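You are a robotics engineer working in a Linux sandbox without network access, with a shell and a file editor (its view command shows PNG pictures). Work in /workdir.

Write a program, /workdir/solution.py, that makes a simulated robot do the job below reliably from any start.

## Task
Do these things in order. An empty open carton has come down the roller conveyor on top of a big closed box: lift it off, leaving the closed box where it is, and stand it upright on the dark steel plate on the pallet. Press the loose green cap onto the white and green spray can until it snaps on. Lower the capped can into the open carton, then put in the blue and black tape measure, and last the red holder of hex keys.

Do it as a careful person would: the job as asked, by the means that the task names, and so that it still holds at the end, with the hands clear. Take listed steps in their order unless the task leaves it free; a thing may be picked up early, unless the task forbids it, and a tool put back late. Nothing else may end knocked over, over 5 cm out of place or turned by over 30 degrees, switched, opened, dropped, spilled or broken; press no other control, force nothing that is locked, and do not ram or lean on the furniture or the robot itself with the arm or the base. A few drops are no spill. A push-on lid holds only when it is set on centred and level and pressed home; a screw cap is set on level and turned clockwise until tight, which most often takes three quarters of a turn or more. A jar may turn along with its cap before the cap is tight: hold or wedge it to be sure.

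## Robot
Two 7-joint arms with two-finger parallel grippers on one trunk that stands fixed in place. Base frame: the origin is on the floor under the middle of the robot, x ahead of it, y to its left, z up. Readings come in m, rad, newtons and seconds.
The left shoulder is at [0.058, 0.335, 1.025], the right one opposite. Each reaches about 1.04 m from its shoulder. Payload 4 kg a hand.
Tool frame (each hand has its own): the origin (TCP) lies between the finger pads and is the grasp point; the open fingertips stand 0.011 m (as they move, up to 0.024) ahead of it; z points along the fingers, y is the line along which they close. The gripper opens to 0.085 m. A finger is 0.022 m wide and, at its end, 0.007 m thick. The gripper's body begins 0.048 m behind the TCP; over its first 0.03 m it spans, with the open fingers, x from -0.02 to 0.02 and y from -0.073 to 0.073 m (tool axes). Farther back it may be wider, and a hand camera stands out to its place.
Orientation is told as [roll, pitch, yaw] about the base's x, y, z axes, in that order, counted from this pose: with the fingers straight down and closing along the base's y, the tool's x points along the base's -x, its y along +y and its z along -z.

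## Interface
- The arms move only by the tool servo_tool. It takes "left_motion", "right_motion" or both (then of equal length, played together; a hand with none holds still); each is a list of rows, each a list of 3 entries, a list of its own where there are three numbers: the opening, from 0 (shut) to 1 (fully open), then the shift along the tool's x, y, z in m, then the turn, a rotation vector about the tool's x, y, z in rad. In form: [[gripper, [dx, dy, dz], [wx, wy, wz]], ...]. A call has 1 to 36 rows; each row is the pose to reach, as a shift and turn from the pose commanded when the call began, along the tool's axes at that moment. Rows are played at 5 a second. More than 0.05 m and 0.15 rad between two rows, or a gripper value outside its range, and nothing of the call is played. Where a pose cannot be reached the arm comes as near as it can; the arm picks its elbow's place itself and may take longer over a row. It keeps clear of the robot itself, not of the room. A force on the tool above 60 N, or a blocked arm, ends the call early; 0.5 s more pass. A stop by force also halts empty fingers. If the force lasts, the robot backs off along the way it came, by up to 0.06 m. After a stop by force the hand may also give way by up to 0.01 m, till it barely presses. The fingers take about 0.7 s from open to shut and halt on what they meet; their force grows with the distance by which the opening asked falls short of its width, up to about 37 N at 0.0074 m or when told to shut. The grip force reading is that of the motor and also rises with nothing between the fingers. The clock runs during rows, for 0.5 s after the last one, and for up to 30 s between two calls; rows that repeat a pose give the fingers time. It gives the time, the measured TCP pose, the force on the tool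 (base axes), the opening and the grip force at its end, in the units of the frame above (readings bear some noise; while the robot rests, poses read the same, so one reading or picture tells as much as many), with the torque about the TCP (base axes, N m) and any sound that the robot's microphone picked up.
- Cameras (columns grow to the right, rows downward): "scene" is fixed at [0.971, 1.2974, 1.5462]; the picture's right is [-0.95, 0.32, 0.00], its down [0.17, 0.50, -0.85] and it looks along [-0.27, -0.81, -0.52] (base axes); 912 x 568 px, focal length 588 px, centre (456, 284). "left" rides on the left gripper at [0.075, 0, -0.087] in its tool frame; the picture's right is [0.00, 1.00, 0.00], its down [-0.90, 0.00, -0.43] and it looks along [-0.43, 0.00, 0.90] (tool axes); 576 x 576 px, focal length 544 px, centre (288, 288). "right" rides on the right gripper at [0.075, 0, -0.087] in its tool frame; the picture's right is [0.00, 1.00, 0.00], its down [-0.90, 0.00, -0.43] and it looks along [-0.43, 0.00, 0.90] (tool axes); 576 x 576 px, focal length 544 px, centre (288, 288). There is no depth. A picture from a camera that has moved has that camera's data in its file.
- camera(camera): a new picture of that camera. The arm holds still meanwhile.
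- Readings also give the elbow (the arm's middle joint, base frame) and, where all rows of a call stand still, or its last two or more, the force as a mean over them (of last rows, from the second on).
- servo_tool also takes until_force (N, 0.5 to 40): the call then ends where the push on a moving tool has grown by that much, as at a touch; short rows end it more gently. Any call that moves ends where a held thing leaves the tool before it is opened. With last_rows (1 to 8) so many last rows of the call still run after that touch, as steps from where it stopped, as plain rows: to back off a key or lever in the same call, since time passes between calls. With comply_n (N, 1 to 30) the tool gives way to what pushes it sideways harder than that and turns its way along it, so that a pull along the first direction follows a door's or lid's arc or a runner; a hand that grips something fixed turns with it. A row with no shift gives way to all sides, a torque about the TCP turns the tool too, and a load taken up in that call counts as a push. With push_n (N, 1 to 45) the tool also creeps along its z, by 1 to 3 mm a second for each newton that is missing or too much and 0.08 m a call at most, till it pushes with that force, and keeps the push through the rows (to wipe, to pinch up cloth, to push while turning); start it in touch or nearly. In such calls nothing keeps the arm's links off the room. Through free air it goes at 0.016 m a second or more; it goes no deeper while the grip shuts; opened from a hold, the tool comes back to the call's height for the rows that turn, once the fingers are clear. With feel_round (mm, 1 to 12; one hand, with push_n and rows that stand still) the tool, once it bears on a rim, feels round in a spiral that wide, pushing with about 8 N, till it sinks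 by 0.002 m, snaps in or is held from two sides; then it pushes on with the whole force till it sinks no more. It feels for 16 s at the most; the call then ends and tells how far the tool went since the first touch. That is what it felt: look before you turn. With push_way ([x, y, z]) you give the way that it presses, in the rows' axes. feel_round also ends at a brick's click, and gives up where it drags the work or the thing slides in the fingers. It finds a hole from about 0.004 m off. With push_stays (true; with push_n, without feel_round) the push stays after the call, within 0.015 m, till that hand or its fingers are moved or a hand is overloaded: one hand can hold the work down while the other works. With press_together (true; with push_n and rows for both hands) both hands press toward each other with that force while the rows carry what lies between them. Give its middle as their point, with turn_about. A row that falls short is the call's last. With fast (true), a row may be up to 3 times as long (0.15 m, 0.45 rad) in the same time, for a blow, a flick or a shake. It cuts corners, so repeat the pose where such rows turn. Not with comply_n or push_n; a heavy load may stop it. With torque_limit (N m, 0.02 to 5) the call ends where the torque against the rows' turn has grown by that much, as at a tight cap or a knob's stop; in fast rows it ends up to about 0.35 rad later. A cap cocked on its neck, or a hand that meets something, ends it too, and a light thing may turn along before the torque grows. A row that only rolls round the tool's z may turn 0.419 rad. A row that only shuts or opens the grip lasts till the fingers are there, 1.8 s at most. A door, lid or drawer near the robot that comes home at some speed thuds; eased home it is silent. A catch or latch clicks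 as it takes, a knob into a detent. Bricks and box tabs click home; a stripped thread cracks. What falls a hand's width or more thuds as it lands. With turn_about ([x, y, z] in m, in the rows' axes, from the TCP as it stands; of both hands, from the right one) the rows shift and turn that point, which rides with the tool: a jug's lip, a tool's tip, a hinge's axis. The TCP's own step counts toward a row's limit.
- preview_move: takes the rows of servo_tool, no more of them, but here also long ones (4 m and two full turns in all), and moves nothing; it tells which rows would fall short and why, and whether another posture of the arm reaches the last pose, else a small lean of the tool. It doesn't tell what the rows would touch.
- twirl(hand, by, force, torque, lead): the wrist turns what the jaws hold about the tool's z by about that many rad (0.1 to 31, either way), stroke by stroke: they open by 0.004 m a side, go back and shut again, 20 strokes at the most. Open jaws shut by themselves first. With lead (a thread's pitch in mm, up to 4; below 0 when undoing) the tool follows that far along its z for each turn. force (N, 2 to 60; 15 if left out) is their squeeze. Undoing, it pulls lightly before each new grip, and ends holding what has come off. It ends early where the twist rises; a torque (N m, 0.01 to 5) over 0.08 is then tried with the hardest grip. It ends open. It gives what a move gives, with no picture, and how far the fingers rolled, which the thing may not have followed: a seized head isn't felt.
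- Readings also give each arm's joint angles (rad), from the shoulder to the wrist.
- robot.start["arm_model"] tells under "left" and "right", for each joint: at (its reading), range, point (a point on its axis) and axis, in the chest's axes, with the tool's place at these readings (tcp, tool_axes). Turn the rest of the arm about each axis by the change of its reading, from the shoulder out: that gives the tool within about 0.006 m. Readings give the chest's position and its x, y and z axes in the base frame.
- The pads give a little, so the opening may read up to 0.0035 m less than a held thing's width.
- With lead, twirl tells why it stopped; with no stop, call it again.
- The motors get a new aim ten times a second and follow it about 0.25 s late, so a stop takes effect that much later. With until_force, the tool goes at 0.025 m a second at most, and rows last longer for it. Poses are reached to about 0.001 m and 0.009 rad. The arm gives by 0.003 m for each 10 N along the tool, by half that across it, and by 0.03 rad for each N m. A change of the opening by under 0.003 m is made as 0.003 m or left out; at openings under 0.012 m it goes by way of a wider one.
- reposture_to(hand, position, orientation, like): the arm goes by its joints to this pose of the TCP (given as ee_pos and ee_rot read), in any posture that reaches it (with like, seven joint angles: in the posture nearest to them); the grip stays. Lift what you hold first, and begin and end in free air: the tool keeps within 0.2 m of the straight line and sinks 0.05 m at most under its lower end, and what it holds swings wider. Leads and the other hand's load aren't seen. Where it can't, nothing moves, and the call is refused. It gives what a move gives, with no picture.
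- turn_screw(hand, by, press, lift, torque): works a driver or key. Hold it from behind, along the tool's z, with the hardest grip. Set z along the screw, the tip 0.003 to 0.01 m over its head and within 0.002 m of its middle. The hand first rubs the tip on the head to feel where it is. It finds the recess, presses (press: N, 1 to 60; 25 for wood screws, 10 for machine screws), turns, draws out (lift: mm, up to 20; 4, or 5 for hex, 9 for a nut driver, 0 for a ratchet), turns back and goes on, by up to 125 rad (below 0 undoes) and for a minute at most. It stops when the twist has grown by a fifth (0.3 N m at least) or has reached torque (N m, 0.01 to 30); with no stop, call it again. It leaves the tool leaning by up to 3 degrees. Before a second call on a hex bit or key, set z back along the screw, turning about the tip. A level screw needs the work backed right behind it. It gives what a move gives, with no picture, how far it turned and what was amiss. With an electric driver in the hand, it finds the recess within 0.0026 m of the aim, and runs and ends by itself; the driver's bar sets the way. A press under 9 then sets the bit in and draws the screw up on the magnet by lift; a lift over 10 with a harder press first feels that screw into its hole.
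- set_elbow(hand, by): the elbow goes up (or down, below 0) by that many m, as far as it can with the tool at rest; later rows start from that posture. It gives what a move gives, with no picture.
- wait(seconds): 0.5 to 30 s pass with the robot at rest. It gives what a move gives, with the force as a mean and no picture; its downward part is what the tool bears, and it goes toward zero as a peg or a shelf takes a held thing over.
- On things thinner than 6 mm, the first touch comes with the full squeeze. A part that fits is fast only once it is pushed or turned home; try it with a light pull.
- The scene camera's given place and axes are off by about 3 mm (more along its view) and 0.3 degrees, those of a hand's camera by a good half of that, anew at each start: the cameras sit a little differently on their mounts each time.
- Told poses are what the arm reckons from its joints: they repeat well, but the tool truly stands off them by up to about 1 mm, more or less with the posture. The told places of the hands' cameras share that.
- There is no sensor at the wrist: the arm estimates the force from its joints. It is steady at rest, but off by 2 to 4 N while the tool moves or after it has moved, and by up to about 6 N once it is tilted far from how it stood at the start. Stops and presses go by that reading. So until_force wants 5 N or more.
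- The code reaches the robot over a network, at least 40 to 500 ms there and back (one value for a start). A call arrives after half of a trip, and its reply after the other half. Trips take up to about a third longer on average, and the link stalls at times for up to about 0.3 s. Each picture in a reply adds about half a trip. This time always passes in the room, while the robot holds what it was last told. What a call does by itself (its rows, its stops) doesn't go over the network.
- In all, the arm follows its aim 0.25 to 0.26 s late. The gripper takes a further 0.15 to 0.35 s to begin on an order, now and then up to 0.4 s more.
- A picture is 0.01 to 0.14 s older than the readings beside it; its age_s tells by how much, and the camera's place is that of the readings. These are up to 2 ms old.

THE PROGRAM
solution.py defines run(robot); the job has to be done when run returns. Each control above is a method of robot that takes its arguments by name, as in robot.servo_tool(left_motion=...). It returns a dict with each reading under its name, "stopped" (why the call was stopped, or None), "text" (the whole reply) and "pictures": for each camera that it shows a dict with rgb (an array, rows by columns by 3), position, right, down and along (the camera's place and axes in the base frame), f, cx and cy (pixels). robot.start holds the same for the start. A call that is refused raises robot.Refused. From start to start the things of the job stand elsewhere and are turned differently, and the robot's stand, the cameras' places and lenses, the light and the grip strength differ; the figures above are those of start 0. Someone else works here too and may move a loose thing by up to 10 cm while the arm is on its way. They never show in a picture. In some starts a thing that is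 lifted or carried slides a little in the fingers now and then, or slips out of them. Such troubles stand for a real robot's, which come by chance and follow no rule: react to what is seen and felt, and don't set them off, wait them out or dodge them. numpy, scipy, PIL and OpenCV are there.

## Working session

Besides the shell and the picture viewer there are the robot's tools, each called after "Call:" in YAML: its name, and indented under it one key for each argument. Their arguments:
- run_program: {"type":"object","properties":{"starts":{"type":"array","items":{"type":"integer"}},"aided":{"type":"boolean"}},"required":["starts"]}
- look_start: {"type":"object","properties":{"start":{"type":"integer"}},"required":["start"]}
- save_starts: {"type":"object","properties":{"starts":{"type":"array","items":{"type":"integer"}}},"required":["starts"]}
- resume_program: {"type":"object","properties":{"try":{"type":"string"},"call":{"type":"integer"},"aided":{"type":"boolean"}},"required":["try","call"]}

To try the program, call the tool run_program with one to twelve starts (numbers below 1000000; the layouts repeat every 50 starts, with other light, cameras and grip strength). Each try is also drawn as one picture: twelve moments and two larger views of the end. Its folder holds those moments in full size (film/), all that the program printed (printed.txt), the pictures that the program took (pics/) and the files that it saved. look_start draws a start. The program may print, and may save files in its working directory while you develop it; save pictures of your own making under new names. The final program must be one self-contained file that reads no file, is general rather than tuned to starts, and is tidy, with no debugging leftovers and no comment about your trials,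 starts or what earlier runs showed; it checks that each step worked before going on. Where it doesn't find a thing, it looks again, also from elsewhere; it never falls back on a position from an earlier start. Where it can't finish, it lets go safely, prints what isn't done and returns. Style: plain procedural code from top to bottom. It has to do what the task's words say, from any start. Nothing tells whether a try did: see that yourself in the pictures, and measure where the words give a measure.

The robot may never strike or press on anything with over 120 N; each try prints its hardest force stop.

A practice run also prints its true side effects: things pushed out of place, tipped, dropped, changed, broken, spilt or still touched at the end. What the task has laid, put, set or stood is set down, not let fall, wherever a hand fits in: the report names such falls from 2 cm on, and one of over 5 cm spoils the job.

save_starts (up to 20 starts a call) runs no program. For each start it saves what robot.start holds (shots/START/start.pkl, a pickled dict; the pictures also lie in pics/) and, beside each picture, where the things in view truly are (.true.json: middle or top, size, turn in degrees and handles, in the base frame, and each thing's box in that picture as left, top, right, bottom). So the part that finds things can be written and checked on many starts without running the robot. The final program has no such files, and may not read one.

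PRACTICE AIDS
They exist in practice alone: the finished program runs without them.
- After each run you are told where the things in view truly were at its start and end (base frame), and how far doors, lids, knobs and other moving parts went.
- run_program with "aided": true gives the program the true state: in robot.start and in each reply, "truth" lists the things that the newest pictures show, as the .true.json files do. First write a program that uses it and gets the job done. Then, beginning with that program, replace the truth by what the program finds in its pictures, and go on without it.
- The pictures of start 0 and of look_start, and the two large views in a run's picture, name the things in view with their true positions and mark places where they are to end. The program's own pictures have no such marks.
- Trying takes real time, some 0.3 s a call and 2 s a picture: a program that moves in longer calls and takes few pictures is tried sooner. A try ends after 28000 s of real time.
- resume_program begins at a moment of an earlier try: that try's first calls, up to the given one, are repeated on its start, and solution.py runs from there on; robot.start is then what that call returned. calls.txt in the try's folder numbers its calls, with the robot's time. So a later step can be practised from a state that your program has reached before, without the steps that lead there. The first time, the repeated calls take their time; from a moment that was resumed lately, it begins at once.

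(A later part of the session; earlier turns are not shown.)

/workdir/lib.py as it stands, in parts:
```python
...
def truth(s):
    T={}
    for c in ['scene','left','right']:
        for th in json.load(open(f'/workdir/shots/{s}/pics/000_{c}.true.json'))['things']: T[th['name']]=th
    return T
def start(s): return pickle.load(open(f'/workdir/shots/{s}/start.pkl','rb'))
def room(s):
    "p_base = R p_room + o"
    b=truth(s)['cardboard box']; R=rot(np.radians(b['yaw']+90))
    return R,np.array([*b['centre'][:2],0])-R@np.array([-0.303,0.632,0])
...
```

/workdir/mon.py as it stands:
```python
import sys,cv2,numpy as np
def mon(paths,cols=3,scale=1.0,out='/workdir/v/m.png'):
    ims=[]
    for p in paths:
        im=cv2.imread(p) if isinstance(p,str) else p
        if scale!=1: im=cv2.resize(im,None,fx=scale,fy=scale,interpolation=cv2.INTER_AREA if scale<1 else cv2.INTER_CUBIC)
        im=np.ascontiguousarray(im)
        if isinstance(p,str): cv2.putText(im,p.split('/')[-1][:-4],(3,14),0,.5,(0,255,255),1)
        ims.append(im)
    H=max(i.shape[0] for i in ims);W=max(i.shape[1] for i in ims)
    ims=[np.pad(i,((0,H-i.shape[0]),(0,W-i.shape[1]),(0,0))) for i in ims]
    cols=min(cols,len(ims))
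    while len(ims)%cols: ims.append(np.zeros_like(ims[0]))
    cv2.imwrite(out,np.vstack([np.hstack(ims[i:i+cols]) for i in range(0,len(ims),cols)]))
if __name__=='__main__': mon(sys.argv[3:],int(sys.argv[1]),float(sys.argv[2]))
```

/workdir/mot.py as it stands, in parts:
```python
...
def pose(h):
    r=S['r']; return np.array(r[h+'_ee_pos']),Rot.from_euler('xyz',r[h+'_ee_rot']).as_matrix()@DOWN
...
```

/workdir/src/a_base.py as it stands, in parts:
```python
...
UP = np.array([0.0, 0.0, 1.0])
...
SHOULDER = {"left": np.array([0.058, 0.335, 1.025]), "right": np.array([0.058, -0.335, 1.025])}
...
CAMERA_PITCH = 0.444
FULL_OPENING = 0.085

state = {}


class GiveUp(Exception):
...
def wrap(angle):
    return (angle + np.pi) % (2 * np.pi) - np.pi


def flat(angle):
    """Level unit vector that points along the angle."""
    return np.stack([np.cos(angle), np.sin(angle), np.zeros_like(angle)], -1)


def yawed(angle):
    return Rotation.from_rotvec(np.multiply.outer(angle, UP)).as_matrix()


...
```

View /workdir/v/m.png

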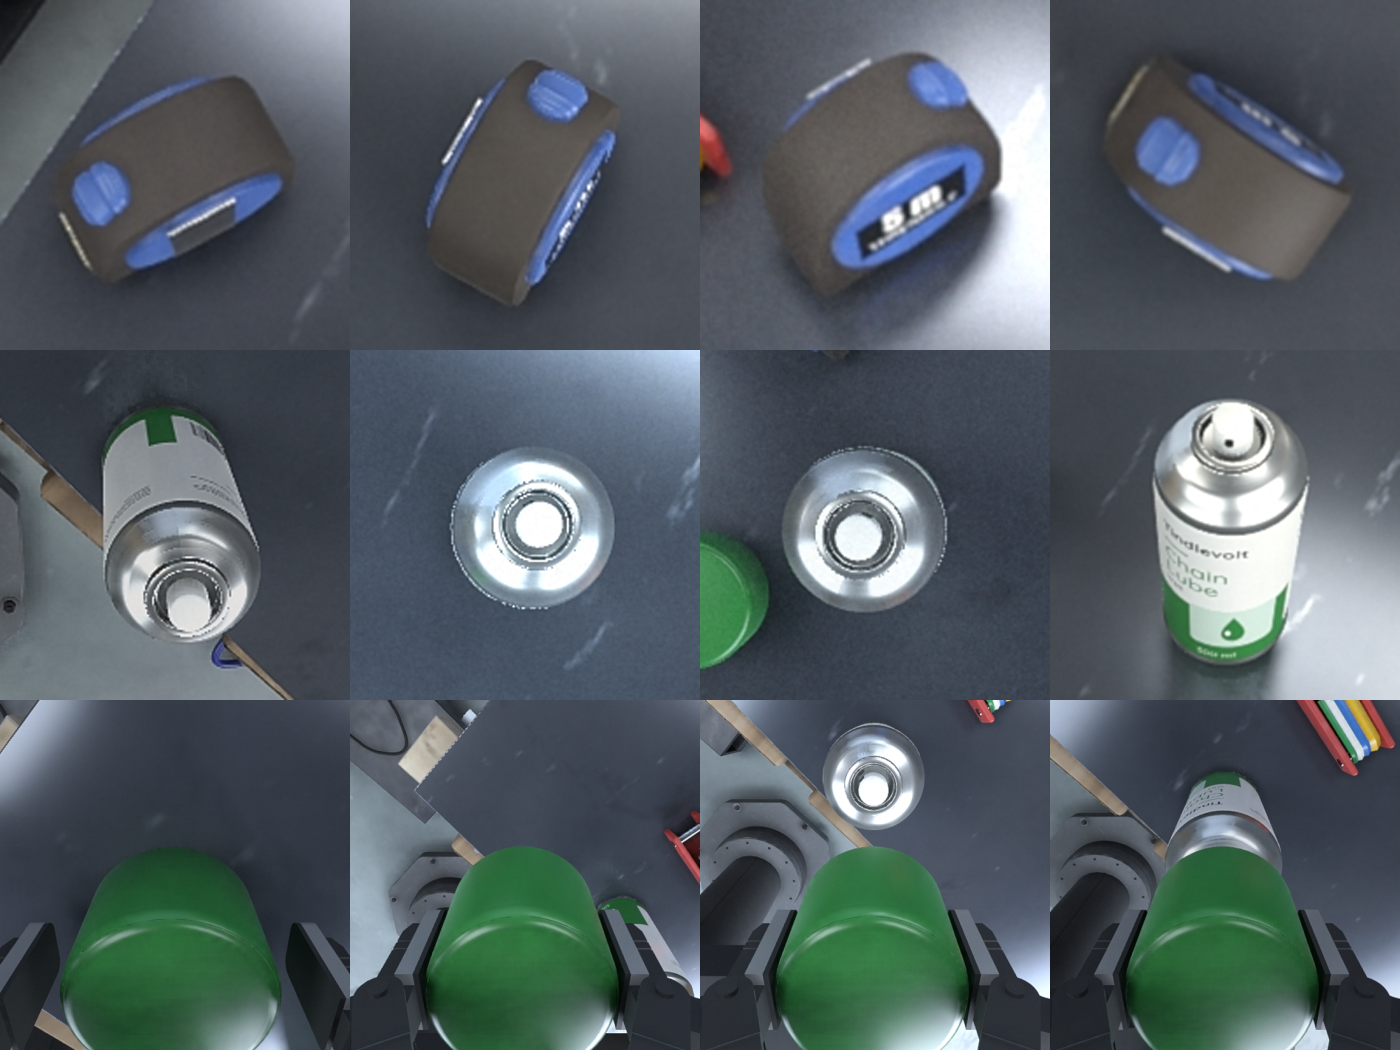

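```bash
cd /workdir && cat > src/b_see.py <<'E'


def ring(radius, height):
    return radius * flat(np.linspace(0, 2 * np.pi, 24, endpoint=False)) + height * UP


def rectangle(length, width, height):
    return np.array([[length, width, 0], [-length, width, 0], [-length, -width, 0], [length, -width, 0]]) / 2 + height * UP


def tape_side(offset):
    """One flank of the tape measure: a flat foot under a round back."""
    arch = [[0.0345 * np.cos(angle), offset, 0.033 + 0.032 * np.sin(angle)] for angle in np.linspace(0, np.pi, 9)]
    return np.array(arch + [[-0.032, offset, 0.0], [0.032, offset, 0.0]])


# Each look has outlines (points whose silhouette should lie on edges) and the colour shares inside the first one.
CAP_BODY = np.vstack([ring(0.0325, 0.0), ring(0.0325, 0.042), ring(0.029, 0.046)])
LOOKS = {
    "cap": ([CAP_BODY], {"green": 0.8}),
    "can": ([np.vstack([ring(0.0325, 0.0), ring(0.0325, 0.125), ring(0.0085, 0.161)]), ring(0.0325, 0.125), ring(0.014, 0.148)],
            {"pale": 0.45}),
    "capped can": ([CAP_BODY + CAP_SEAT * UP], {"green": 0.8}),
    "tape": ([np.vstack([tape_side(-0.015), tape_side(0.015)])], {"blue": 0.08, "drab": 0.4}),
    "keys": ([np.vstack([rectangle(0.1, 0.035, 0.0), rectangle(0.1, 0.035, 0.027)])], {"red": 0.25}),
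    "carton": ([rectangle(CARTON[0], CARTON[1], CARTON[2])], {"brown": 0.95}),
    "plate": ([rectangle(PLATE_SIDE, PLATE_SIDE, 0.0)], {"steel": 0.9}),
}
SIZES = {"cap": (0.065, 0.065, 0.046), "can": (0.066, 0.066, 0.162), "capped can": (0.066, 0.066, 0.176),
         "tape": (0.072, 0.032, 0.067), "keys": (0.105, 0.036, 0.028), "carton": CARTON}
SUPPORT = np.exp(2j * np.pi * (np.arange(24) + 0.37) / 24)


def study(picture, fingers_from=None):
    """Adds the colour maps and the part not hidden by the fingers to a picture."""
    rgb = cv2.GaussianBlur(picture["rgb"].astype(np.float32), (0, 0), 0.8) + 6
    red, green, blue = np.log(rgb).transpose(2, 0, 1)
    light, warmth = (red + green + blue) / 3, red - blue
    vividness = np.maximum(np.maximum(red, green), blue) - np.minimum(np.minimum(red, green), blue)
    rows, columns = np.indices(light.shape)
    clear = (rows > 3) & (columns > 3) & (rows < rows.max() - 3) & (columns < columns.max() - 3)
    if fingers_from is not None:
        clear &= (rows - picture["cy"] < 0.14 * picture["f"]) | (abs(columns - picture["cx"]) < fingers_from * picture["f"])
    colours = {"green": (green - red > 0.15) & (green - blue > 0.08),
               "red": (red - green > 0.3) & (abs(green - blue) < 0.3),
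               "blue": (warmth < -0.45) & (blue - green > 0.22),
               "brown": (warmth > 0.18) & (green - blue > 0.08) & (abs(red - green - 0.15) < 0.2),
               "drab": (abs(warmth - 0.08) < 0.17) & (light < np.log(150)),
               "pale": (vividness < 0.25) & (light > np.log(105)),
               "steel": (abs(warmth + 0.2) < 0.2) & (blue - green > 0.02)}
    tones = np.dstack([light, 2 * warmth, 2 * (green - light)])
    return dict(picture, clear=clear.astype(np.float32), colours=colours, tones=tones, layers={})


def layers(view, name, blur):
    """Stack of the clear part, the edges (as doubled angles, weighted by how they stand out) and the look's colours."""
    if (name, blur) not in view["layers"]:
        smooth = cv2.GaussianBlur(view["tones"], (0, 0), blur)
        slope = (cv2.Sobel(smooth, -1, 1, 0) + 1j * cv2.Sobel(smooth, -1, 0, 1)) * blur / 3
        energy = (abs(slope) ** 2).sum(-1)
        edges = (slope ** 2).sum(-1) / (energy + cv2.GaussianBlur(energy, (0, 0), 3 * blur) + 0.06 ** 2)
        shares = [cv2.GaussianBlur(view["colours"][colour].astype(np.float32), (0, 0), blur) for colour in LOOKS[name][1]]
        view["layers"] = {(name, blur): np.dstack([np.ones_like(energy), edges.real, edges.imag] + shares).astype(np.float32)
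                          * view["clear"][..., None]}
    return view["layers"][name, blur]


def project(view, points):
    """Pixels as complex numbers: column + i row."""
    offset = points - view["position"]
    depth = np.maximum(offset @ view["along"], 0.02)
    return view["cx"] + 1j * view["cy"] + view["f"] * (offset @ view["right"] + 1j * (offset @ view["down"])) / depth


def lookup(stack, pixels):
    columns, rows = (np.clip(part - 0.5, -2, 2000).astype(np.float32) for part in (pixels.real, pixels.imag))
    return cv2.remap(stack, columns, rows, cv2.INTER_LINEAR)


def silhouette(view, points, poses, count):
    """Evenly spread pixels round the outline of the points at each pose (x, y, z, yaw), and its directions there."""
    pixels = project(view, points @ yawed(poses[:, 3]).transpose(0, 2, 1) + poses[:, None, :3])
    corners = np.take_along_axis(pixels, (pixels[..., None] * SUPPORT.conj()).real.argmax(1), 1)
    sides = np.roll(corners, -1, 1) - corners + 1e-6
    shares = (abs(sides) / abs(sides).sum(1, keepdims=True)).ravel()
    ends, marks = np.cumsum(shares), (np.arange(len(poses) * count) + 0.5) / count
    index = np.searchsorted(ends, marks)
    side = sides.ravel()[index]
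    samples = corners.ravel()[index] + side * (1 - (ends[index] - marks) / shares[index])
    return samples.reshape(-1, count), (side / abs(side)).reshape(-1, count)


def agreement(views, name, poses, blur):
    """How well the look fits the views at each pose, from 0 to about 0.8; blur is the tolerance in metres."""
    outlines, colours = LOOKS[name]
    count = 240 if name == "plate" else 64
    inward = np.sqrt((np.arange(count) * 0.618) % 1) * 0.95
    fit = seen = inside = 0
    for view in views:
        distance = np.linalg.norm(poses[:, :3].mean(0) + outlines[0].mean(0) - view["position"])
        stack = layers(view, name, float(np.clip(np.round(blur * view["f"] / distance), 1, 8)))
        for outline in outlines:
            samples, direction = silhouette(view, outline, poses, count)
            values = lookup(stack, samples)
            fit = fit - ((values[..., 1] + 1j * values[..., 2]) * direction.conj() ** 2).real.mean(1) / len(outlines)
            seen = seen + values[..., 0].mean(1) / len(outlines)
            if outline is outlines[0]:
                middle = samples.mean(1, keepdims=True)
                inside = inside + lookup(stack, middle + inward * (samples - middle)).mean(1)
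    shares = inside[:, 3:] / (inside[:, :1] + 1e-6) / list(colours.values())
    return fit / np.maximum(seen, 0.8) * np.minimum(shares, 1).min(1) ** 2


def polish(views, name, poses, spread, blur, rounds=12):
    """Climbs from each pose to the best fit near it; spread is the first step for x, y, z and yaw."""
    dice = np.random.default_rng(0)
    for step in range(rounds):
        shifts = dice.normal(size=(len(poses), 40, 4)) * spread * 0.78 ** step
        shifts[:, 0] = 0
        sight = poses[:, :3] + LOOKS[name][0][0].mean(0) - views[0]["position"]
        shifts[..., :2] += shifts[..., 2:3] * (sight[:, :2] / sight[:, 2:])[:, None]
        trials = poses[:, None] + shifts
        scores = agreement(views, name, trials.reshape(-1, 4), blur).reshape(len(poses), -1)
        poses = trials[np.arange(len(poses)), scores.argmax(1)]
    return poses, scores.max(1)


def candidates(view, name, heights, allowed):
    """Poses at which the view shows the look's colours."""
    outlines, colours = LOOKS[name]
    length, width, _ = SIZES[name]
    middle = outlines[0].mean(0)
    rows, columns = np.mgrid[2:view["clear"].shape[0]:5, 2:view["clear"].shape[1]:5].reshape(2, -1)
    rays = view["along"] + (np.outer(columns - view["cx"], view["right"]) + np.outer(rows - view["cy"], view["down"])) / view["f"]
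    points = []
    for height in heights:
        depth = (height + middle[2] - view["position"][2]) / np.minimum(rays[:, 2], -0.1)
        feet = view["position"] + depth[:, None] * rays - middle
        usable = (depth > 0.05) & (view["clear"][rows, columns] > 0) & allowed(feet)
        if usable.any():
            window = int(0.7 * np.sqrt(length * width) * view["f"] / np.median(depth[usable])) + 1
            shares = [cv2.blur(view["colours"][colour].astype(np.float32), (window, window))[rows, columns] / share
                      for colour, share in colours.items()]
            points.append(feet[usable & (np.min(shares, 0) > 0.7)])
    points = np.vstack(points + [np.zeros((0, 3))])
    points = points[np.unique(np.round(points / max(0.005, length / 16)), axis=0, return_index=True)[1]]
    yaws = np.arange(0, np.pi, np.pi / 14) if length > width else [0.0]
    return np.array([[*point, yaw] for point in points for yaw in yaws]).reshape(-1, 4)


def detect(view, name, heights, allowed):
    """The best pose of a thing whose foot is at one of the heights and at an allowed point, and its fit."""
    poses = candidates(view, name, heights, allowed)
    if len(poses) == 0:
        return None, 0.0
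    length, width, _ = SIZES[name]
    coarse = max(0.0035, length / 25)
    middle = poses.mean(0)
    scores = np.concatenate([agreement([view], name, part, coarse) for part in np.array_split(poses, len(poses) // 2000 + 1)])
    spread = np.array([coarse, coarse, np.ptp(heights) / len(heights) / 2, 0.1 * (length > width)])
    poses, scores = polish([view], name, poses[np.argsort(-scores)[:12]], spread, coarse / 2, 6)
    poses, scores = polish([view], name, poses[np.argsort(-scores)[:4]], spread / 3, 0.001)
    return poses[scores.argmax()], scores.max()
E
python3 - <<'E'
s=open('/workdir/src/a_base.py').read()
s=s.replace("FULL_OPENING = 0.085\n","FULL_OPENING = 0.085\nCARTON = (0.304, 0.228, 0.18)\nPLATE_SIDE = 1.02\nCAP_SEAT = 0.13\n")
open('/workdir/src/a_base.py','w').write(s)
E
cat > tv.py <<'E'
import sys,time,glob
from lib import *
exec(open('src/a_base.py').read()+open('src/b_see.py').read())
NM={'cap':'lid','can':'chain lube can','tape':'tape measure','keys':'hex key set','carton':'open cardboard box'}
def logs():
    for f in sorted(glob.glob('runs/01[12]_start*/log.pkl')):
        s=int(f.split('start')[1].split('/')[0])
        if s==44: continue
        yield s,pickle.load(open(f,'rb'))
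def tpose(s,n,log=None):
    T=truth(s)
    for _,_,tr in log or []:
        for t in tr: T.setdefault(t['name'],t)
    if NM[n] not in T:
        R,o=room(s); return np.array([*(R@[-.035,-.145,0]+o)[:2],.728,0])
    t=T[NM[n]]; return np.array([*t['centre'][:2],.84 if n=='carton' else .728,np.radians(t['yaw'])])
def draw(v,n,pose,im=None,col=(0,255,255)):
    im=v['rgb'][:,:,::-1].copy() if im is None else im
    for o in LOOKS[n][0]:
        for p in silhouette(v,o,pose[None],240 if n=='plate' else 64)[0][0]:
            if abs(p)<3000: cv2.circle(im,(int(p.real),int(p.imag)),1,col,-1)
    return im
if __name__=='__main__':
    n=sys.argv[1]; miss=[]
    for s,log in logs():
        t=tpose(s,n,log); out=[]
        for tag,p,tr in log:
            v=study(p,.31); px=project(v,t[:3]+SIZES[n][2]/2*UP)
            vis=lookup(v['clear'],silhouette(v,LOOKS[n][0][0],t[None],64)[0]).mean()
            t0=time.time(); pose,sc=detect(v,n,[.728],lambda f:np.linalg.norm(f[:,:2]-SHOULDER['right'][:2],axis=1)<1.1); dt=time.time()-t0
            if pose is None: 
                if vis>.8: out.append('NONE')
                continue
            e=np.linalg.norm(pose[:2]-t[:2])*1000
            if e<25: out.append('%.2f/%.1f%s'%(sc,e,'/%.0f'%np.degrees(wrap(2*(pose[3]-t[3]))/2) if n in('tape','keys') else '')+('' if vis>.8 else 'p'))
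            else: miss.append(sc); out+=['MISS%.2f'%sc] if vis>.8 else []
        print(s,' '.join(out),'t%.1f'%dt)
    print('false',np.sort(miss)[::-1][:12].round(2))
E
for n in cap keys; do python3 tv.py $n; done
```

```text
2 0.65/5.0 t0.0
34 0.66/3.9 0.66/4.2 0.08/14.3p t0.0
1 0.66/1.0 0.42/0.4p 0.12/15.3p 0.22/0.2p t0.0
12 0.66/3.4 0.28/3.2p 0.31/3.0p 0.64/2.5 t0.0
16 0.65/4.9 0.19/14.3p t0.4
27 0.63/1.3 0.66/1.9 0.41/2.5p t0.0
38 0.66/2.6 0.65/2.1 0.59/2.7p t0.0
4 0.66/2.3 0.66/2.7 0.58/1.6p t0.0
40 0.66/0.6 0.34/2.4p t0.0
48 0.64/1.9 0.67/1.2 0.64/1.1 t0.0
8 0.67/1.2 0.66/1.5 0.65/0.9 t0.0
false [0.]
2 0.52/4.1/-0 0.38/4.8/-1 0.37/3.7/-0p 0.40/2.4/-0 t0.5
34 0.49/6.3/0 0.50/3.2/-1 0.50/4.1/0 0.51/1.5/0 t0.6
1 0.39/5.2/-0 0.42/1.9/-0 0.49/2.9/1p 0.41/5.9/-0 t0.4
12 0.48/5.2/-0 0.47/1.8/0 0.39/3.6/-0 t0.4
16 0.52/6.1/-0 0.25/8.6/-3p 0.45/4.7/2 0.42/3.8/1 0.48/4.6/0 t0.5
27 0.37/1.5/1p 0.41/1.5/1 0.38/9.1/-0 0.39/1.9/1 0.38/9.5/-0 t0.3
38 0.47/2.3/-1 0.47/0.8/-0 0.44/1.4/1 t0.2
4 0.49/3.7/0 0.54/1.1/-1 0.53/2.9/-1 t0.2
40 0.44/1.4/-1 0.48/2.0/-0 t0.3
48 0.44/3.3/-1 0.56/1.5/0 0.47/2.5/-0 0.37/3.4/-1 t0.2
8 0.45/2.7/0 0.43/4.3/-2 0.14/18.2/-8p 0.47/3.3/0 t0.3
false [0.28 0.15 0.13 0.1  0.05 0.01]
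```

```bash
cd /workdir && for n in tape can; do python3 tv.py $n; done
```

```text
2 0.37/3.8/-10 0.08/9.1/-2p 0.48/3.9/-0 0.44/3.1/1 t0.2
34 0.48/4.8/-2 0.37/3.5/3 0.45/3.0/3 t0.0
1 0.52/1.5/0 0.42/1.5/3 0.38/0.6/-1 0.42/0.7/4 t0.6
12 0.41/8.0/-0 0.53/3.2/-0p 0.52/2.8/-3 0.53/3.4/-1 t0.0
16 0.38/6.7/0 0.39/2.6/-0 0.45/4.8/3 0.44/4.3/1 0.42/3.0/0p t0.3
27 0.39/0.5/2 0.53/1.3/-0 0.40/1.8/1 0.42/0.9/-1 t0.6
38 0.39/2.5/-1 0.36/8.0/5 0.43/7.8/2 0.40/5.2/1 t0.0
4 0.40/3.4/-3 0.32/0.6/-4 0.37/2.0/0 0.26/0.5/-0p t0.7
40 0.48/0.9/-3 0.52/1.0/2 t0.3
48 0.38/4.7/-0 0.39/4.9/-3p 0.47/1.8/0 0.51/0.9/0 t0.0
8 0.38/3.2/1p 0.46/1.0/0 0.44/2.5/-2 0.46/3.8/0 t0.0
false [0.32 0.32 0.31 0.31 0.29 0.27 0.27 0.26 0.26 0.23 0.21 0.19]
2 0.47/3.5 0.49/3.1 t1.1
34 0.44/5.6 0.48/2.2 0.44/2.7 t1.2
1 0.52/0.5 0.46/0.8 t0.7
12 0.56/2.7 0.55/2.5 0.50/3.2 t0.7
16 0.44/5.7 0.40/3.1 0.48/3.1 t1.0
27 0.47/3.9 0.47/0.7 0.46/0.5 0.47/0.1 0.46/2.3 t0.8
38 0.46/1.8 0.12/23.9p 0.55/2.2 0.56/2.8 t0.8
4 0.48/2.6 0.55/1.7 0.41/1.9 t0.8
40 0.38/2.3 0.26/1.0p 0.43/1.1 0.36/2.8p t1.0
48 0.50/1.4 0.52/1.7 t0.8
8 0.41/1.0 t1.0
false [0.24 0.23 0.22 0.19 0.18 0.18 0.18 0.18 0.17 0.16 0.16 0.16]
```

```bash
cd /workdir && python3 - <<'E'
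s=open('src/b_see.py').read()
s=s.replace('''    "plate": ([rectangle(PLATE_SIDE, PLATE_SIDE, 0.0)], {"steel": 0.9}),\n''','')
s=s.replace('''    count = 240 if name == "plate" else 64
    inward = np.sqrt((np.arange(count) * 0.618) % 1) * 0.95
''','''    inward = np.sqrt((np.arange(SAMPLES) * 0.618) % 1) * 0.95
''')
s=s.replace("silhouette(view, outline, poses, count)","silhouette(view, outline, poses)").replace("def silhouette(view, points, poses, count)","def silhouette(view, points, poses)")
s=s.replace("len(poses) * count) + 0.5) / count","len(poses) * SAMPLES) + 0.5) / SAMPLES").replace("reshape(-1, count)","reshape(-1, SAMPLES)")
s=s.replace("SUPPORT = ","SAMPLES = 64\nSUPPORT = ")
s=s.replace('''def layers(view, name, blur):''','''def layers(view, colours, blur):''').replace("and the look's colours.","and the named colours.")
s=s.replace('''    if (name, blur) not in view["layers"]:''','''    key = (blur, *colours)
    if key not in view["layers"]:''').replace("for colour in LOOKS[name][1]]","for colour in colours]")
s=s.replace('''        view["layers"] = {(name, blur): np.dstack([np.ones_like(energy), edges.real, edges.imag] + shares).astype(np.float32)
                          * view["clear"][..., None]}
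    return view["layers"][name, blur]''','''        stack = np.dstack([np.ones_like(energy), edges.real, edges.imag] + shares) * view["clear"][..., None]
        view["layers"] = {key: stack.astype(np.float32)}
    return view["layers"][key]''')
s=s.replace("stack = layers(view, name, float","stack = layers(view, colours, float")
s=s.replace("    middle = poses.mean(0)\n","")
s+='''

def plate_outline(views, spot):
    """Pose of the square of steel round a spot on it, from its edges and colour as seen from straight above."""
    cell, half = 0.005, 210
    side = int(PLATE_SIDE / cell)
    rows, columns = np.mgrid[-half:half, -half:half] * cell
    evidence = 0
    for view in views:
        pixels = project(view, spot + np.dstack([columns, rows, 0 * rows]))
        top = study({"rgb": lookup(cv2.GaussianBlur(view["picture"], (0, 0), 1.5), pixels)})
        top["clear"] = cv2.erode(np.floor(lookup(view["clear"], pixels) + 0.01), np.ones((5, 5)))
        evidence = evidence + layers(top, ["steel"], 1.0)
    evidence /= np.maximum(evidence[..., :1], 1)
    best, pose = -np.inf, None
    for yaw in np.radians(np.arange(0, 90, 1.0)):
        turned = cv2.warpAffine(evidence, cv2.getRotationMatrix2D((half, half), np.degrees(yaw), 1), (2 * half, 2 * half))
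        upright = ((turned[..., 1] + 1j * turned[..., 2]) * np.exp(-2j * yaw)).real
        across, down = (cv2.boxFilter(upright, -1, size, anchor=(0, 0), normalize=False) for size in ((side, 1), (1, side)))
        plain = np.minimum(turned[..., 3] - 0.9 * turned[..., 0], 0.1 - np.hypot(turned[..., 1], turned[..., 2]))
        inner = cv2.boxFilter(plain * turned[..., 0], -1, (side - 6, side - 6), anchor=(0, 0), normalize=False)
        near, far, inset = (slice(half - side + shift, half + shift) for shift in (0, side, 3))
        scores = down[near, near] + down[near, far] - across[near, near] - across[far, near] + inner[inset, inset] / 30
        row, column = np.unravel_index(scores.argmax(), scores.shape)
        if scores.max() > best:
            best, pose = scores.max(), np.append(spot + yawed(yaw) @ [column - side / 2, row - side / 2, 0] * cell, yaw)
    return pose, best
'''
s=s.replace("return dict(picture, clear=",'return dict(picture, picture=picture["rgb"], clear=').replace('picture=picture["rgb"], ','').replace('view["picture"]','view["rgb"]')
open('src/b_see.py','w').write(s)
s=open('tv.py').read().replace(",240 if n=='plate' else 64","").replace(",t[None],64",",t[None]")
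open('tv.py','w').write(s)
E
cat > tp.py <<'E'
from tv import *
for s,log in logs():
    R,o=room(s); views=[study(p,.31) for tag,p,tr in log if tag=='survey']
    t0=time.time(); pose,sc=plate_outline(views,tpose(s,'cap')[:3]); dt=time.time()-t0
    C=(rectangle(1.02,1.02,0)@yawed(pose[3]).T+pose[:3]-o)@R; C=C[np.argsort(C[:,0])[:2]]; C=C[np.argsort(-C[:,1])]
    print(s,len(views),'%.0f t%.1f'%(sc,dt),C[:,:2].ravel().round(3))
    for tag,p,tr in log:
        if tag=='carton':
            t0=time.time(); pose,sc=detect(study(p,.31),'carton',np.arange(.7,1.0,.03),lambda f:np.linalg.norm(f[:,:2]-SHOULDER['left'][:2],axis=1)<1.1)
            t=tpose(s,'carton'); print('   carton %.2f t%.1f'%(sc,time.time()-t0),((pose-t)[:3]*1000).round(1),np.degrees(wrap(2*(pose[3]-t[3]))/2).round(1))
E
python3 tp.py
```

```text
2 4 47 t2.9 [-0.804 -0.127 -0.716 -1.143]
   carton 0.62 t1.2 [ 8.8 -1.7  0.5] -0.1
34 4 134 t2.3 [-0.106 -0.037 -0.142 -1.057]
   carton 0.62 t1.6 [6.3 4.  4.2] -0.1
1 4 56 t2.4 [-0.112 -0.056 -0.094 -1.076]
   carton 0.62 t0.9 [ 5.4 -3.2  3.2] -0.3
12 4 61 t2.0 [-0.641 -0.071 -0.624 -1.09 ]
   carton 0.62 t0.5 [ 8.3 -4.   5. ] -0.0
16 4 138 t1.1 [-0.094 -0.037 -0.148 -1.055]
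   carton 0.59 t0.7 [3.9 3.  8. ] 0.2
27 4 46 t1.0 [-0.105 -0.055 -0.105 -1.075]
   carton 0.64 t0.6 [ 4.2 -0.   5.4] -0.1
38 4 52 t1.0 [-0.11  -0.055 -0.11  -1.075]
   carton 0.62 t0.5 [ 3.  -1.4  2.2] -0.1
4 4 118 t2.5 [-0.106 -0.037 -0.142 -1.057]
   carton 0.58 t1.5 [7.  2.8 5.6] -0.4
40 4 148 t3.4 [-0.106 -0.037 -0.142 -1.057]
   carton 0.56 t1.7 [5.5 4.4 8.4] -0.3
48 4 57 t2.9 [-0.641 -0.071 -0.624 -1.09 ]
   carton 0.65 t1.4 [ 5.9 -4.   9.1] 0.1
8 4 59 t2.4 [-0.641 -0.071 -0.624 -1.09 ]
   carton 0.63 t0.9 [ 8.1 -2.7  4.9] -0.1
```

```bash
cd /workdir && cat > tp2.py <<'E'
from tv import *
from mon import mon
ims=[]
for s,log in logs():
    if s not in (2,12,16): continue
    views=[study(p,.31) for tag,p,tr in log if tag=='survey']; spot=tpose(s,'cap')[:3]
    cell, half = 0.005, 210
    rows, columns = np.mgrid[-half:half, -half:half] * cell
    evidence = 0; rgb=0
    for view in views:
        pixels = project(view, spot + np.dstack([columns, rows, 0 * rows]))
        top = study({"rgb": lookup(cv2.GaussianBlur(view["rgb"], (0, 0), 1.5), pixels)})
        top["clear"] = cv2.erode(np.floor(lookup(view["clear"], pixels) + 0.01), np.ones((5, 5)))
        evidence = evidence + layers(top, ["steel"], 1.0); rgb=rgb+top['rgb']*top['clear'][...,None]
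    n=np.maximum(evidence[..., :1], 1); evidence/=n; rgb/=n
    ims+=[rgb[::-1,:,::-1].astype(np.uint8),(np.dstack([evidence[...,3]*.6,np.hypot(evidence[...,1],evidence[...,2])*1.4,0*rows])*255).clip(0,255)[::-1].astype(np.uint8)]
mon(ims[::2]+ims[1::2],3,1.2)
E
python3 tp2.py
```

```text
(no output)
```

View /workdir/v/m.png

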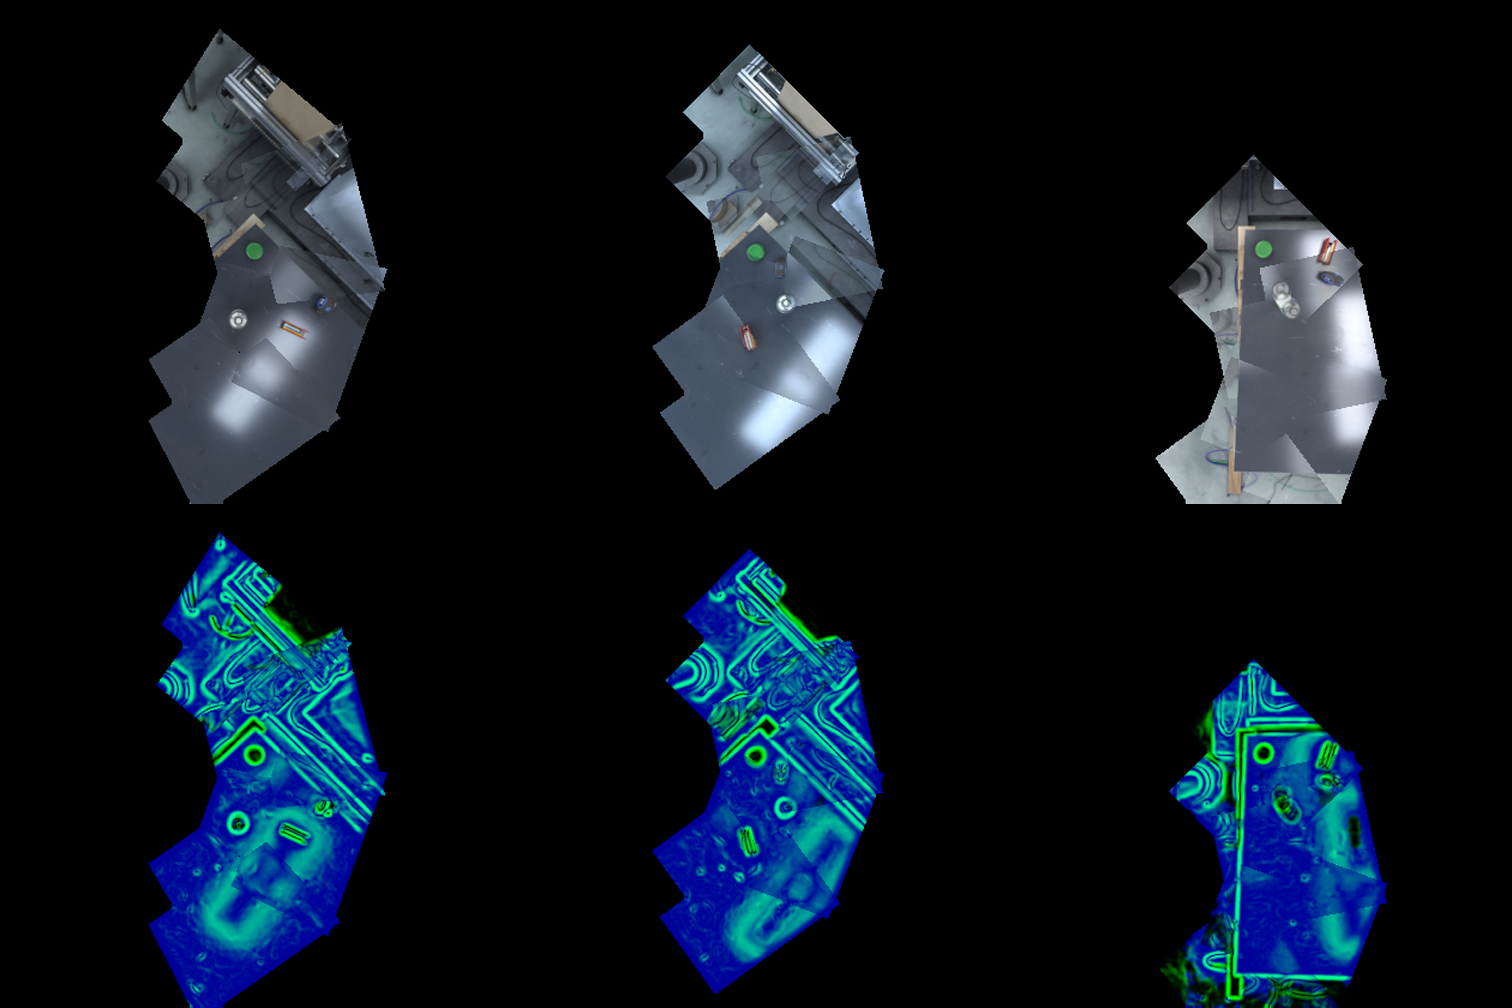

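```bash
cd /workdir && python3 - <<'E'
s=open('src/b_see.py').read()
s=s[:s.index("\n\ndef plate_outline")]
s=s.replace('''(0, 0), 0.8) + 6''','''(0, 0), 0.8) + 6''')
s=s.replace(''',
               "steel": (abs(warmth + 0.2) < 0.2) & (blue - green > 0.02)}''','}')
s=s.replace('''def layers(view, colours, blur):''','''def slopes(tones, blur):
    """Steps in the tones as complex numbers, without the broad shading that glare makes."""
    smooth = cv2.GaussianBlur(tones, (0, 0), blur) - cv2.GaussianBlur(tones, (0, 0), 4 * blur)
    return (cv2.Sobel(smooth, -1, 1, 0) + 1j * cv2.Sobel(smooth, -1, 0, 1)) * blur / 3


def layers(view, colours, blur):''')
s=s.replace('''        smooth = cv2.GaussianBlur(view["tones"], (0, 0), blur)
        slope = (cv2.Sobel(smooth, -1, 1, 0) + 1j * cv2.Sobel(smooth, -1, 0, 1)) * blur / 3
''','''        slope = slopes(view["tones"], blur)
''')
s+='''

def bare_steel(views, spot):
    """Map round a spot on the plate: how far each cell lies inside the smooth surface that reaches to that spot."""
    rows, columns = np.mgrid[-MAP_HALF:MAP_HALF, -MAP_HALF:MAP_HALF] * MAP_CELL
    seen = rough = False
    for view in views:
        unscratched = study({"rgb": cv2.medianBlur(view["rgb"], 9)})["tones"]
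        steps = cv2.dilate(np.linalg.norm(slopes(unscratched, 1.5), axis=-1).astype(np.float32), np.ones((5, 5)))
        values = lookup(np.dstack([view["clear"], steps]), project(view, spot + np.dstack([columns, rows, 0 * rows])))
        clear = cv2.erode(values[..., 0], np.ones((5, 5))) > 0.99
        seen, rough = seen | clear, rough | (clear & (values[..., 1] > 0.07))
    _, specks, facts, _ = cv2.connectedComponentsWithStats(rough.astype(np.uint8))
    rough &= facts[specks, cv2.CC_STAT_AREA] * MAP_CELL ** 2 > 0.035 ** 2
    room = cv2.distanceTransform((seen & ~rough).astype(np.uint8), cv2.DIST_L2, 5) * MAP_CELL
    _, regions = cv2.connectedComponents((room > 0.025).astype(np.uint8))
    sizes = np.bincount(regions.ravel())
    nearby = np.unique(regions[(np.hypot(rows, columns) < 0.3) & (regions > 0)])
    return room * (regions == nearby[sizes[nearby].argmax()]),rough,seen
'''
open('src/b_see.py','w').write(s)
s=open('src/a_base.py').read().replace("PLATE_SIDE = 1.02\n","MAP_CELL, MAP_HALF = 0.005, 220\n")
open('src/a_base.py','w').write(s)
E
cat > tp2.py <<'E'
from tv import *
from mon import mon
ims=[]
for s,log in logs():
    views=[study(p,.31) for tag,p,tr in log if tag=='survey']; spot=tpose(s,'cap')[:3]
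    room_,rough,seen=bare_steel(views,spot)
    ims.append((np.dstack([seen*.4,(room_>0)*.3+room_*3,rough])*255).clip(0,255)[::-1,100:].astype(np.uint8))
mon(ims,6,.75)
E
python3 tp2.py
```

```text
(no output)
```

View /workdir/v/m.png

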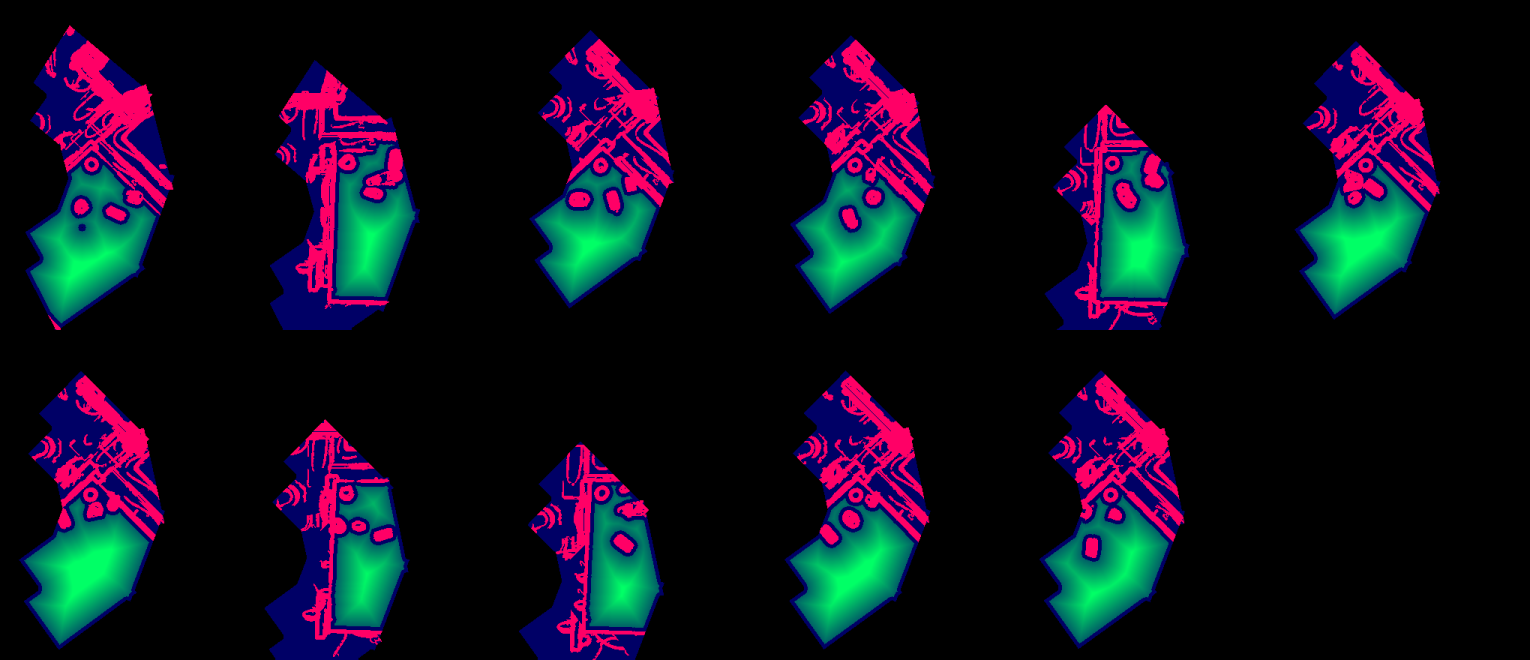

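```bash
cd /workdir && sed -i 's/argmax()\]),rough,seen/argmax()])/' src/b_see.py && cat > cal.py <<'E'
from tv import *
def data(n,tags):
    D=[]
    for s,log in logs():
        t=tpose(s,n,log)
        for tag,p,tr in log:
            if tag.split()[0] in tags:
                v=study(p,.31)
                if lookup(v['clear'],silhouette(v,LOOKS[n][0][0],t[None])[0]).mean()>.97:
                    v['colours']={k:v['colours'][k] for k in LOOKS[n][1]}
                    D.append((v,t))
    return D
def calib(n,make,x,step,D,zfree=0,iters=3):
    x=np.array(x,float)
    def ev(x,verbose=False):
        LOOKS[n]=(make(*x),LOOKS[n][1]); r=[];E=[]
        for k,(v,t) in enumerate(D):
            P=np.array([t,t+[0,0,0,np.pi]]) if n=='tape' else t[None]
            p,sc=polish([v],n,np.repeat(P,2,0),np.array([.003,.003,.003*zfree,.03*(SIZES[n][0]>SIZES[n][1])]),.001,9); r.append(sc.max()); E.append(p[sc.argmax()]-t)
        if verbose: print(np.sort(r).round(2)[[0,1,2,len(r)//2,-1]],'err mean',np.mean(E,0)[:3]*1000,'sd',np.std(E,0)[:3]*1000)
        return np.mean(r)
    best=ev(x,True)
    for it in range(iters):
        for i in range(len(x)):
            for sg in (1,-1):
                moved=False
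                while True:
                    y=x.copy(); y[i]+=sg*step/(it+1); e=ev(y)
                    if e>best+5e-4: best,x,moved=e,y,True
                    else: break
                if moved: break
    print(n,len(D),best,x.round(4)); ev(x,True)
if __name__=='__main__':
    calib('carton',lambda a,b,c,d:[rectangle(a,b,.18),rectangle(c,d,.18)],[.298,.222,.312,.236],.003,data('carton',['carton']),1,2)
    calib('keys',lambda a,b,c,d,h:[np.vstack([rectangle(a,b,0),rectangle(c,d,h)])],[.1,.035,.1,.035,.027],.002,data('keys',['hover']),0,2)
    def side(a,w,c,b,f,fw): return np.array([[a*np.cos(t),s*w,c+b*np.sin(t)] for t in np.linspace(0,np.pi,9) for s in(1,-1)]+[[x*f,s*fw,0] for x in(1,-1) for s in(1,-1)])
    calib('tape',lambda *x:[side(*x)],[.0345,.015,.033,.032,.032,.015],.002,data('tape',['hover']),0,2)
    calib('can',lambda r,h,r2,h2,r3,h3:[np.vstack([ring(r,0),ring(r,h),ring(.0085,.161)]),ring(r3,h3),ring(r2,h2)],[.0325,.125,.014,.148,.0325,.125],.0012,data('can',['hover']),0,2)
    calib('cap',lambda r,r1,h,r2:[np.vstack([ring(r,0),ring(r1,h),ring(r2,.046)])],[.0325,.0325,.042,.029],.001,data('cap',['hover','survey']),0,2)
E
time python3 cal.py
```

```text
[0.4  0.41 0.44 0.45 0.47] err mean [4.7226 1.0863 0.2789] sd [2.4469 2.775  3.3685]
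carton 9 0.49227586085090486 [0.301 0.222 0.312 0.233]
[0.44 0.48 0.49 0.5  0.52] err mean [ 3.3916 -0.539   2.5908] sd [1.8856 2.2073 2.4867]
[0.34 0.36 0.36 0.42 0.52] err mean [ 1.5628 -1.996   0.    ] sd [3.37   4.2726 0.    ]
keys 20 0.4934456213926667 [0.099 0.04  0.106 0.034 0.026]
[0.35 0.44 0.45 0.5  0.57] err mean [1.3711 1.3149 0.    ] sd [3.82   1.8892 0.    ]
[0.32 0.35 0.37 0.43 0.51] err mean [0.546  0.5295 0.    ] sd [2.6266 2.3754 0.    ]
tape 20 0.4559305039754908 [0.0355 0.015  0.034  0.036  0.033  0.016 ]
[0.37 0.4  0.41 0.46 0.54] err mean [-0.262   0.0888  0.    ] sd [1.9068 1.8917 0.    ]
[0.41 0.41 0.42 0.46 0.54] err mean [-0.0153  0.8646  0.    ] sd [1.5725 1.2006 0.    ]
can 16 0.48182258239678855 [0.0331 0.1232 0.0128 0.1498 0.0325 0.1262]
[0.39 0.44 0.45 0.48 0.58] err mean [0.2081 0.6832 0.    ] sd [1.3682 1.3205 0.    ]
[0.61 0.61 0.62 0.64 0.67] err mean [-0.0158  1.0862  0.    ] sd [1.7775 1.7655 0.    ]
cap 19 0.6419159591226935 [0.0325 0.0325 0.043  0.029 ]
[0.61 0.62 0.62 0.64 0.67] err mean [0.0147 1.0174 0.    ] sd [1.7757 1.7803 0.    ]
real	1m30.796s
user	1m29.448s
sys	0m1.431s
```

```bash
cd /workdir && python3 - <<'E'
s=open('src/b_see.py').read()
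a=s.index("def tape_side"); b=s.index("SIZES = ")
s=s[:a]+'''def tape_flank(offset):
    """One side of the tape measure: a flat foot under a round back."""
    arch = [[0.0355 * np.cos(angle), offset, 0.034 + 0.035 * np.sin(angle)] for angle in np.linspace(0, np.pi, 9)]
    return np.array(arch + [[-0.033, offset, 0.0], [0.033, offset, 0.0]])


# Each look has outlines (points whose silhouette should lie on edges) and the colour shares inside the first one.
CAP_BODY = np.vstack([ring(0.0325, 0.0), ring(0.0325, 0.043), ring(0.029, 0.046)])
CAN_BODY = np.vstack([ring(0.033, 0.0), ring(0.033, 0.124), ring(0.0085, 0.161)])
LOOKS = {
    "cap": ([CAP_BODY], {"green": 0.8}),
    "can": ([CAN_BODY, ring(0.0325, 0.126), ring(0.013, 0.15)], {"pale": 0.45}),
    "capped can": ([CAP_BODY + CAP_SEAT * UP], {"green": 0.8}),
    "tape": ([np.vstack([tape_flank(-0.0155), tape_flank(0.0155)])], {"blue": 0.08, "drab": 0.4}),
    "keys": ([np.vstack([rectangle(0.1, 0.038, 0.0), rectangle(0.105, 0.035, 0.026)])], {"red": 0.25}),
    "carton": ([rectangle(0.3, 0.222, CARTON[2]), rectangle(0.312, 0.233, CARTON[2])], {"brown": 0.95}),
}
'''+s[b:]
open('src/b_see.py','w').write(s)
E
cat > ts.py <<'E'
from tv import *
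P=[];out=[]
for s in range(50):
    st=start(s); P.append([*st['left_ee_pos'],*st['right_ee_pos']])
    v=study(st['pictures']['scene']); t=tpose(s,'carton'); t0=time.time()
    pose,sc=detect(v,'carton',np.arange(.66,1.0,.06),lambda f:np.linalg.norm(f[:,:2]-SHOULDER['left'][:2],axis=1)<1.15)
    out.append('%d:%.2f/%.0f'%(s,sc,-1 if pose is None else np.linalg.norm((pose-t)[:3])*1000))
print(' '.join(out),time.time()-t0); print(np.min(P,0),np.max(P,0))
D=np.array([[np.linalg.norm(tpose(s,n)[:2]-SHOULDER['right'][:2]) for n in('cap','can','tape','keys')] for s in range(50)])
print(np.sort(D,0)[[0,1,2,5,25,40,44,46,47,48,49]])
E
python3 ts.py
```

```text
0:0.40/7 1:0.40/19 2:0.37/12 3:0.39/25 4:0.37/27 5:0.39/6 6:0.39/23 7:0.39/29 8:0.44/8 9:0.35/12 10:0.44/374 11:0.40/15 12:0.38/17 13:0.36/428 14:0.37/16 15:0.39/5 16:0.25/1116 17:0.42/7 18:0.36/476 19:0.39/18 20:0.43/25 21:0.46/13 22:0.40/366 23:0.41/37 24:0.42/32 25:0.42/8 26:0.46/11 27:0.35/21 28:0.37/4 29:0.44/29 30:0.40/10 31:0.42/339 32:0.41/12 33:0.40/17 34:0.39/20 35:0.39/16 36:0.42/12 37:0.31/353 38:0.43/12 39:0.36/23 40:0.42/32 41:0.36/1011 42:0.39/8 43:0.41/20 44:0.47/13 45:0.41/7 46:0.42/20 47:0.47/16 48:0.33/1445 49:0.45/15 2.71343731880188
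[ 0.1634 -0.0002  1.2102  0.2847 -0.3208  1.2104] [0.4666 0.6587 1.2503 0.4597 0.0545 1.2671]
[[0.4736 0.2809 0.3461 0.3433]
 [0.4736 0.3282 0.4684 0.3602]
 [0.4736 0.3342 0.4721 0.3764]
 [0.5081 0.3579 0.5557 0.4439]
 [0.5133 0.5106 0.6794 0.6481]
 [0.691  0.5949 0.7597 0.7747]
 [0.728  0.64   0.8262 0.8435]
 [0.728  0.6759 0.848  0.8856]
 [0.728  0.692  0.8999 0.8947]
 [0.728  0.8254 0.9615 0.9119]
 [0.7971 0.8969 0.9653 0.9552]]
```

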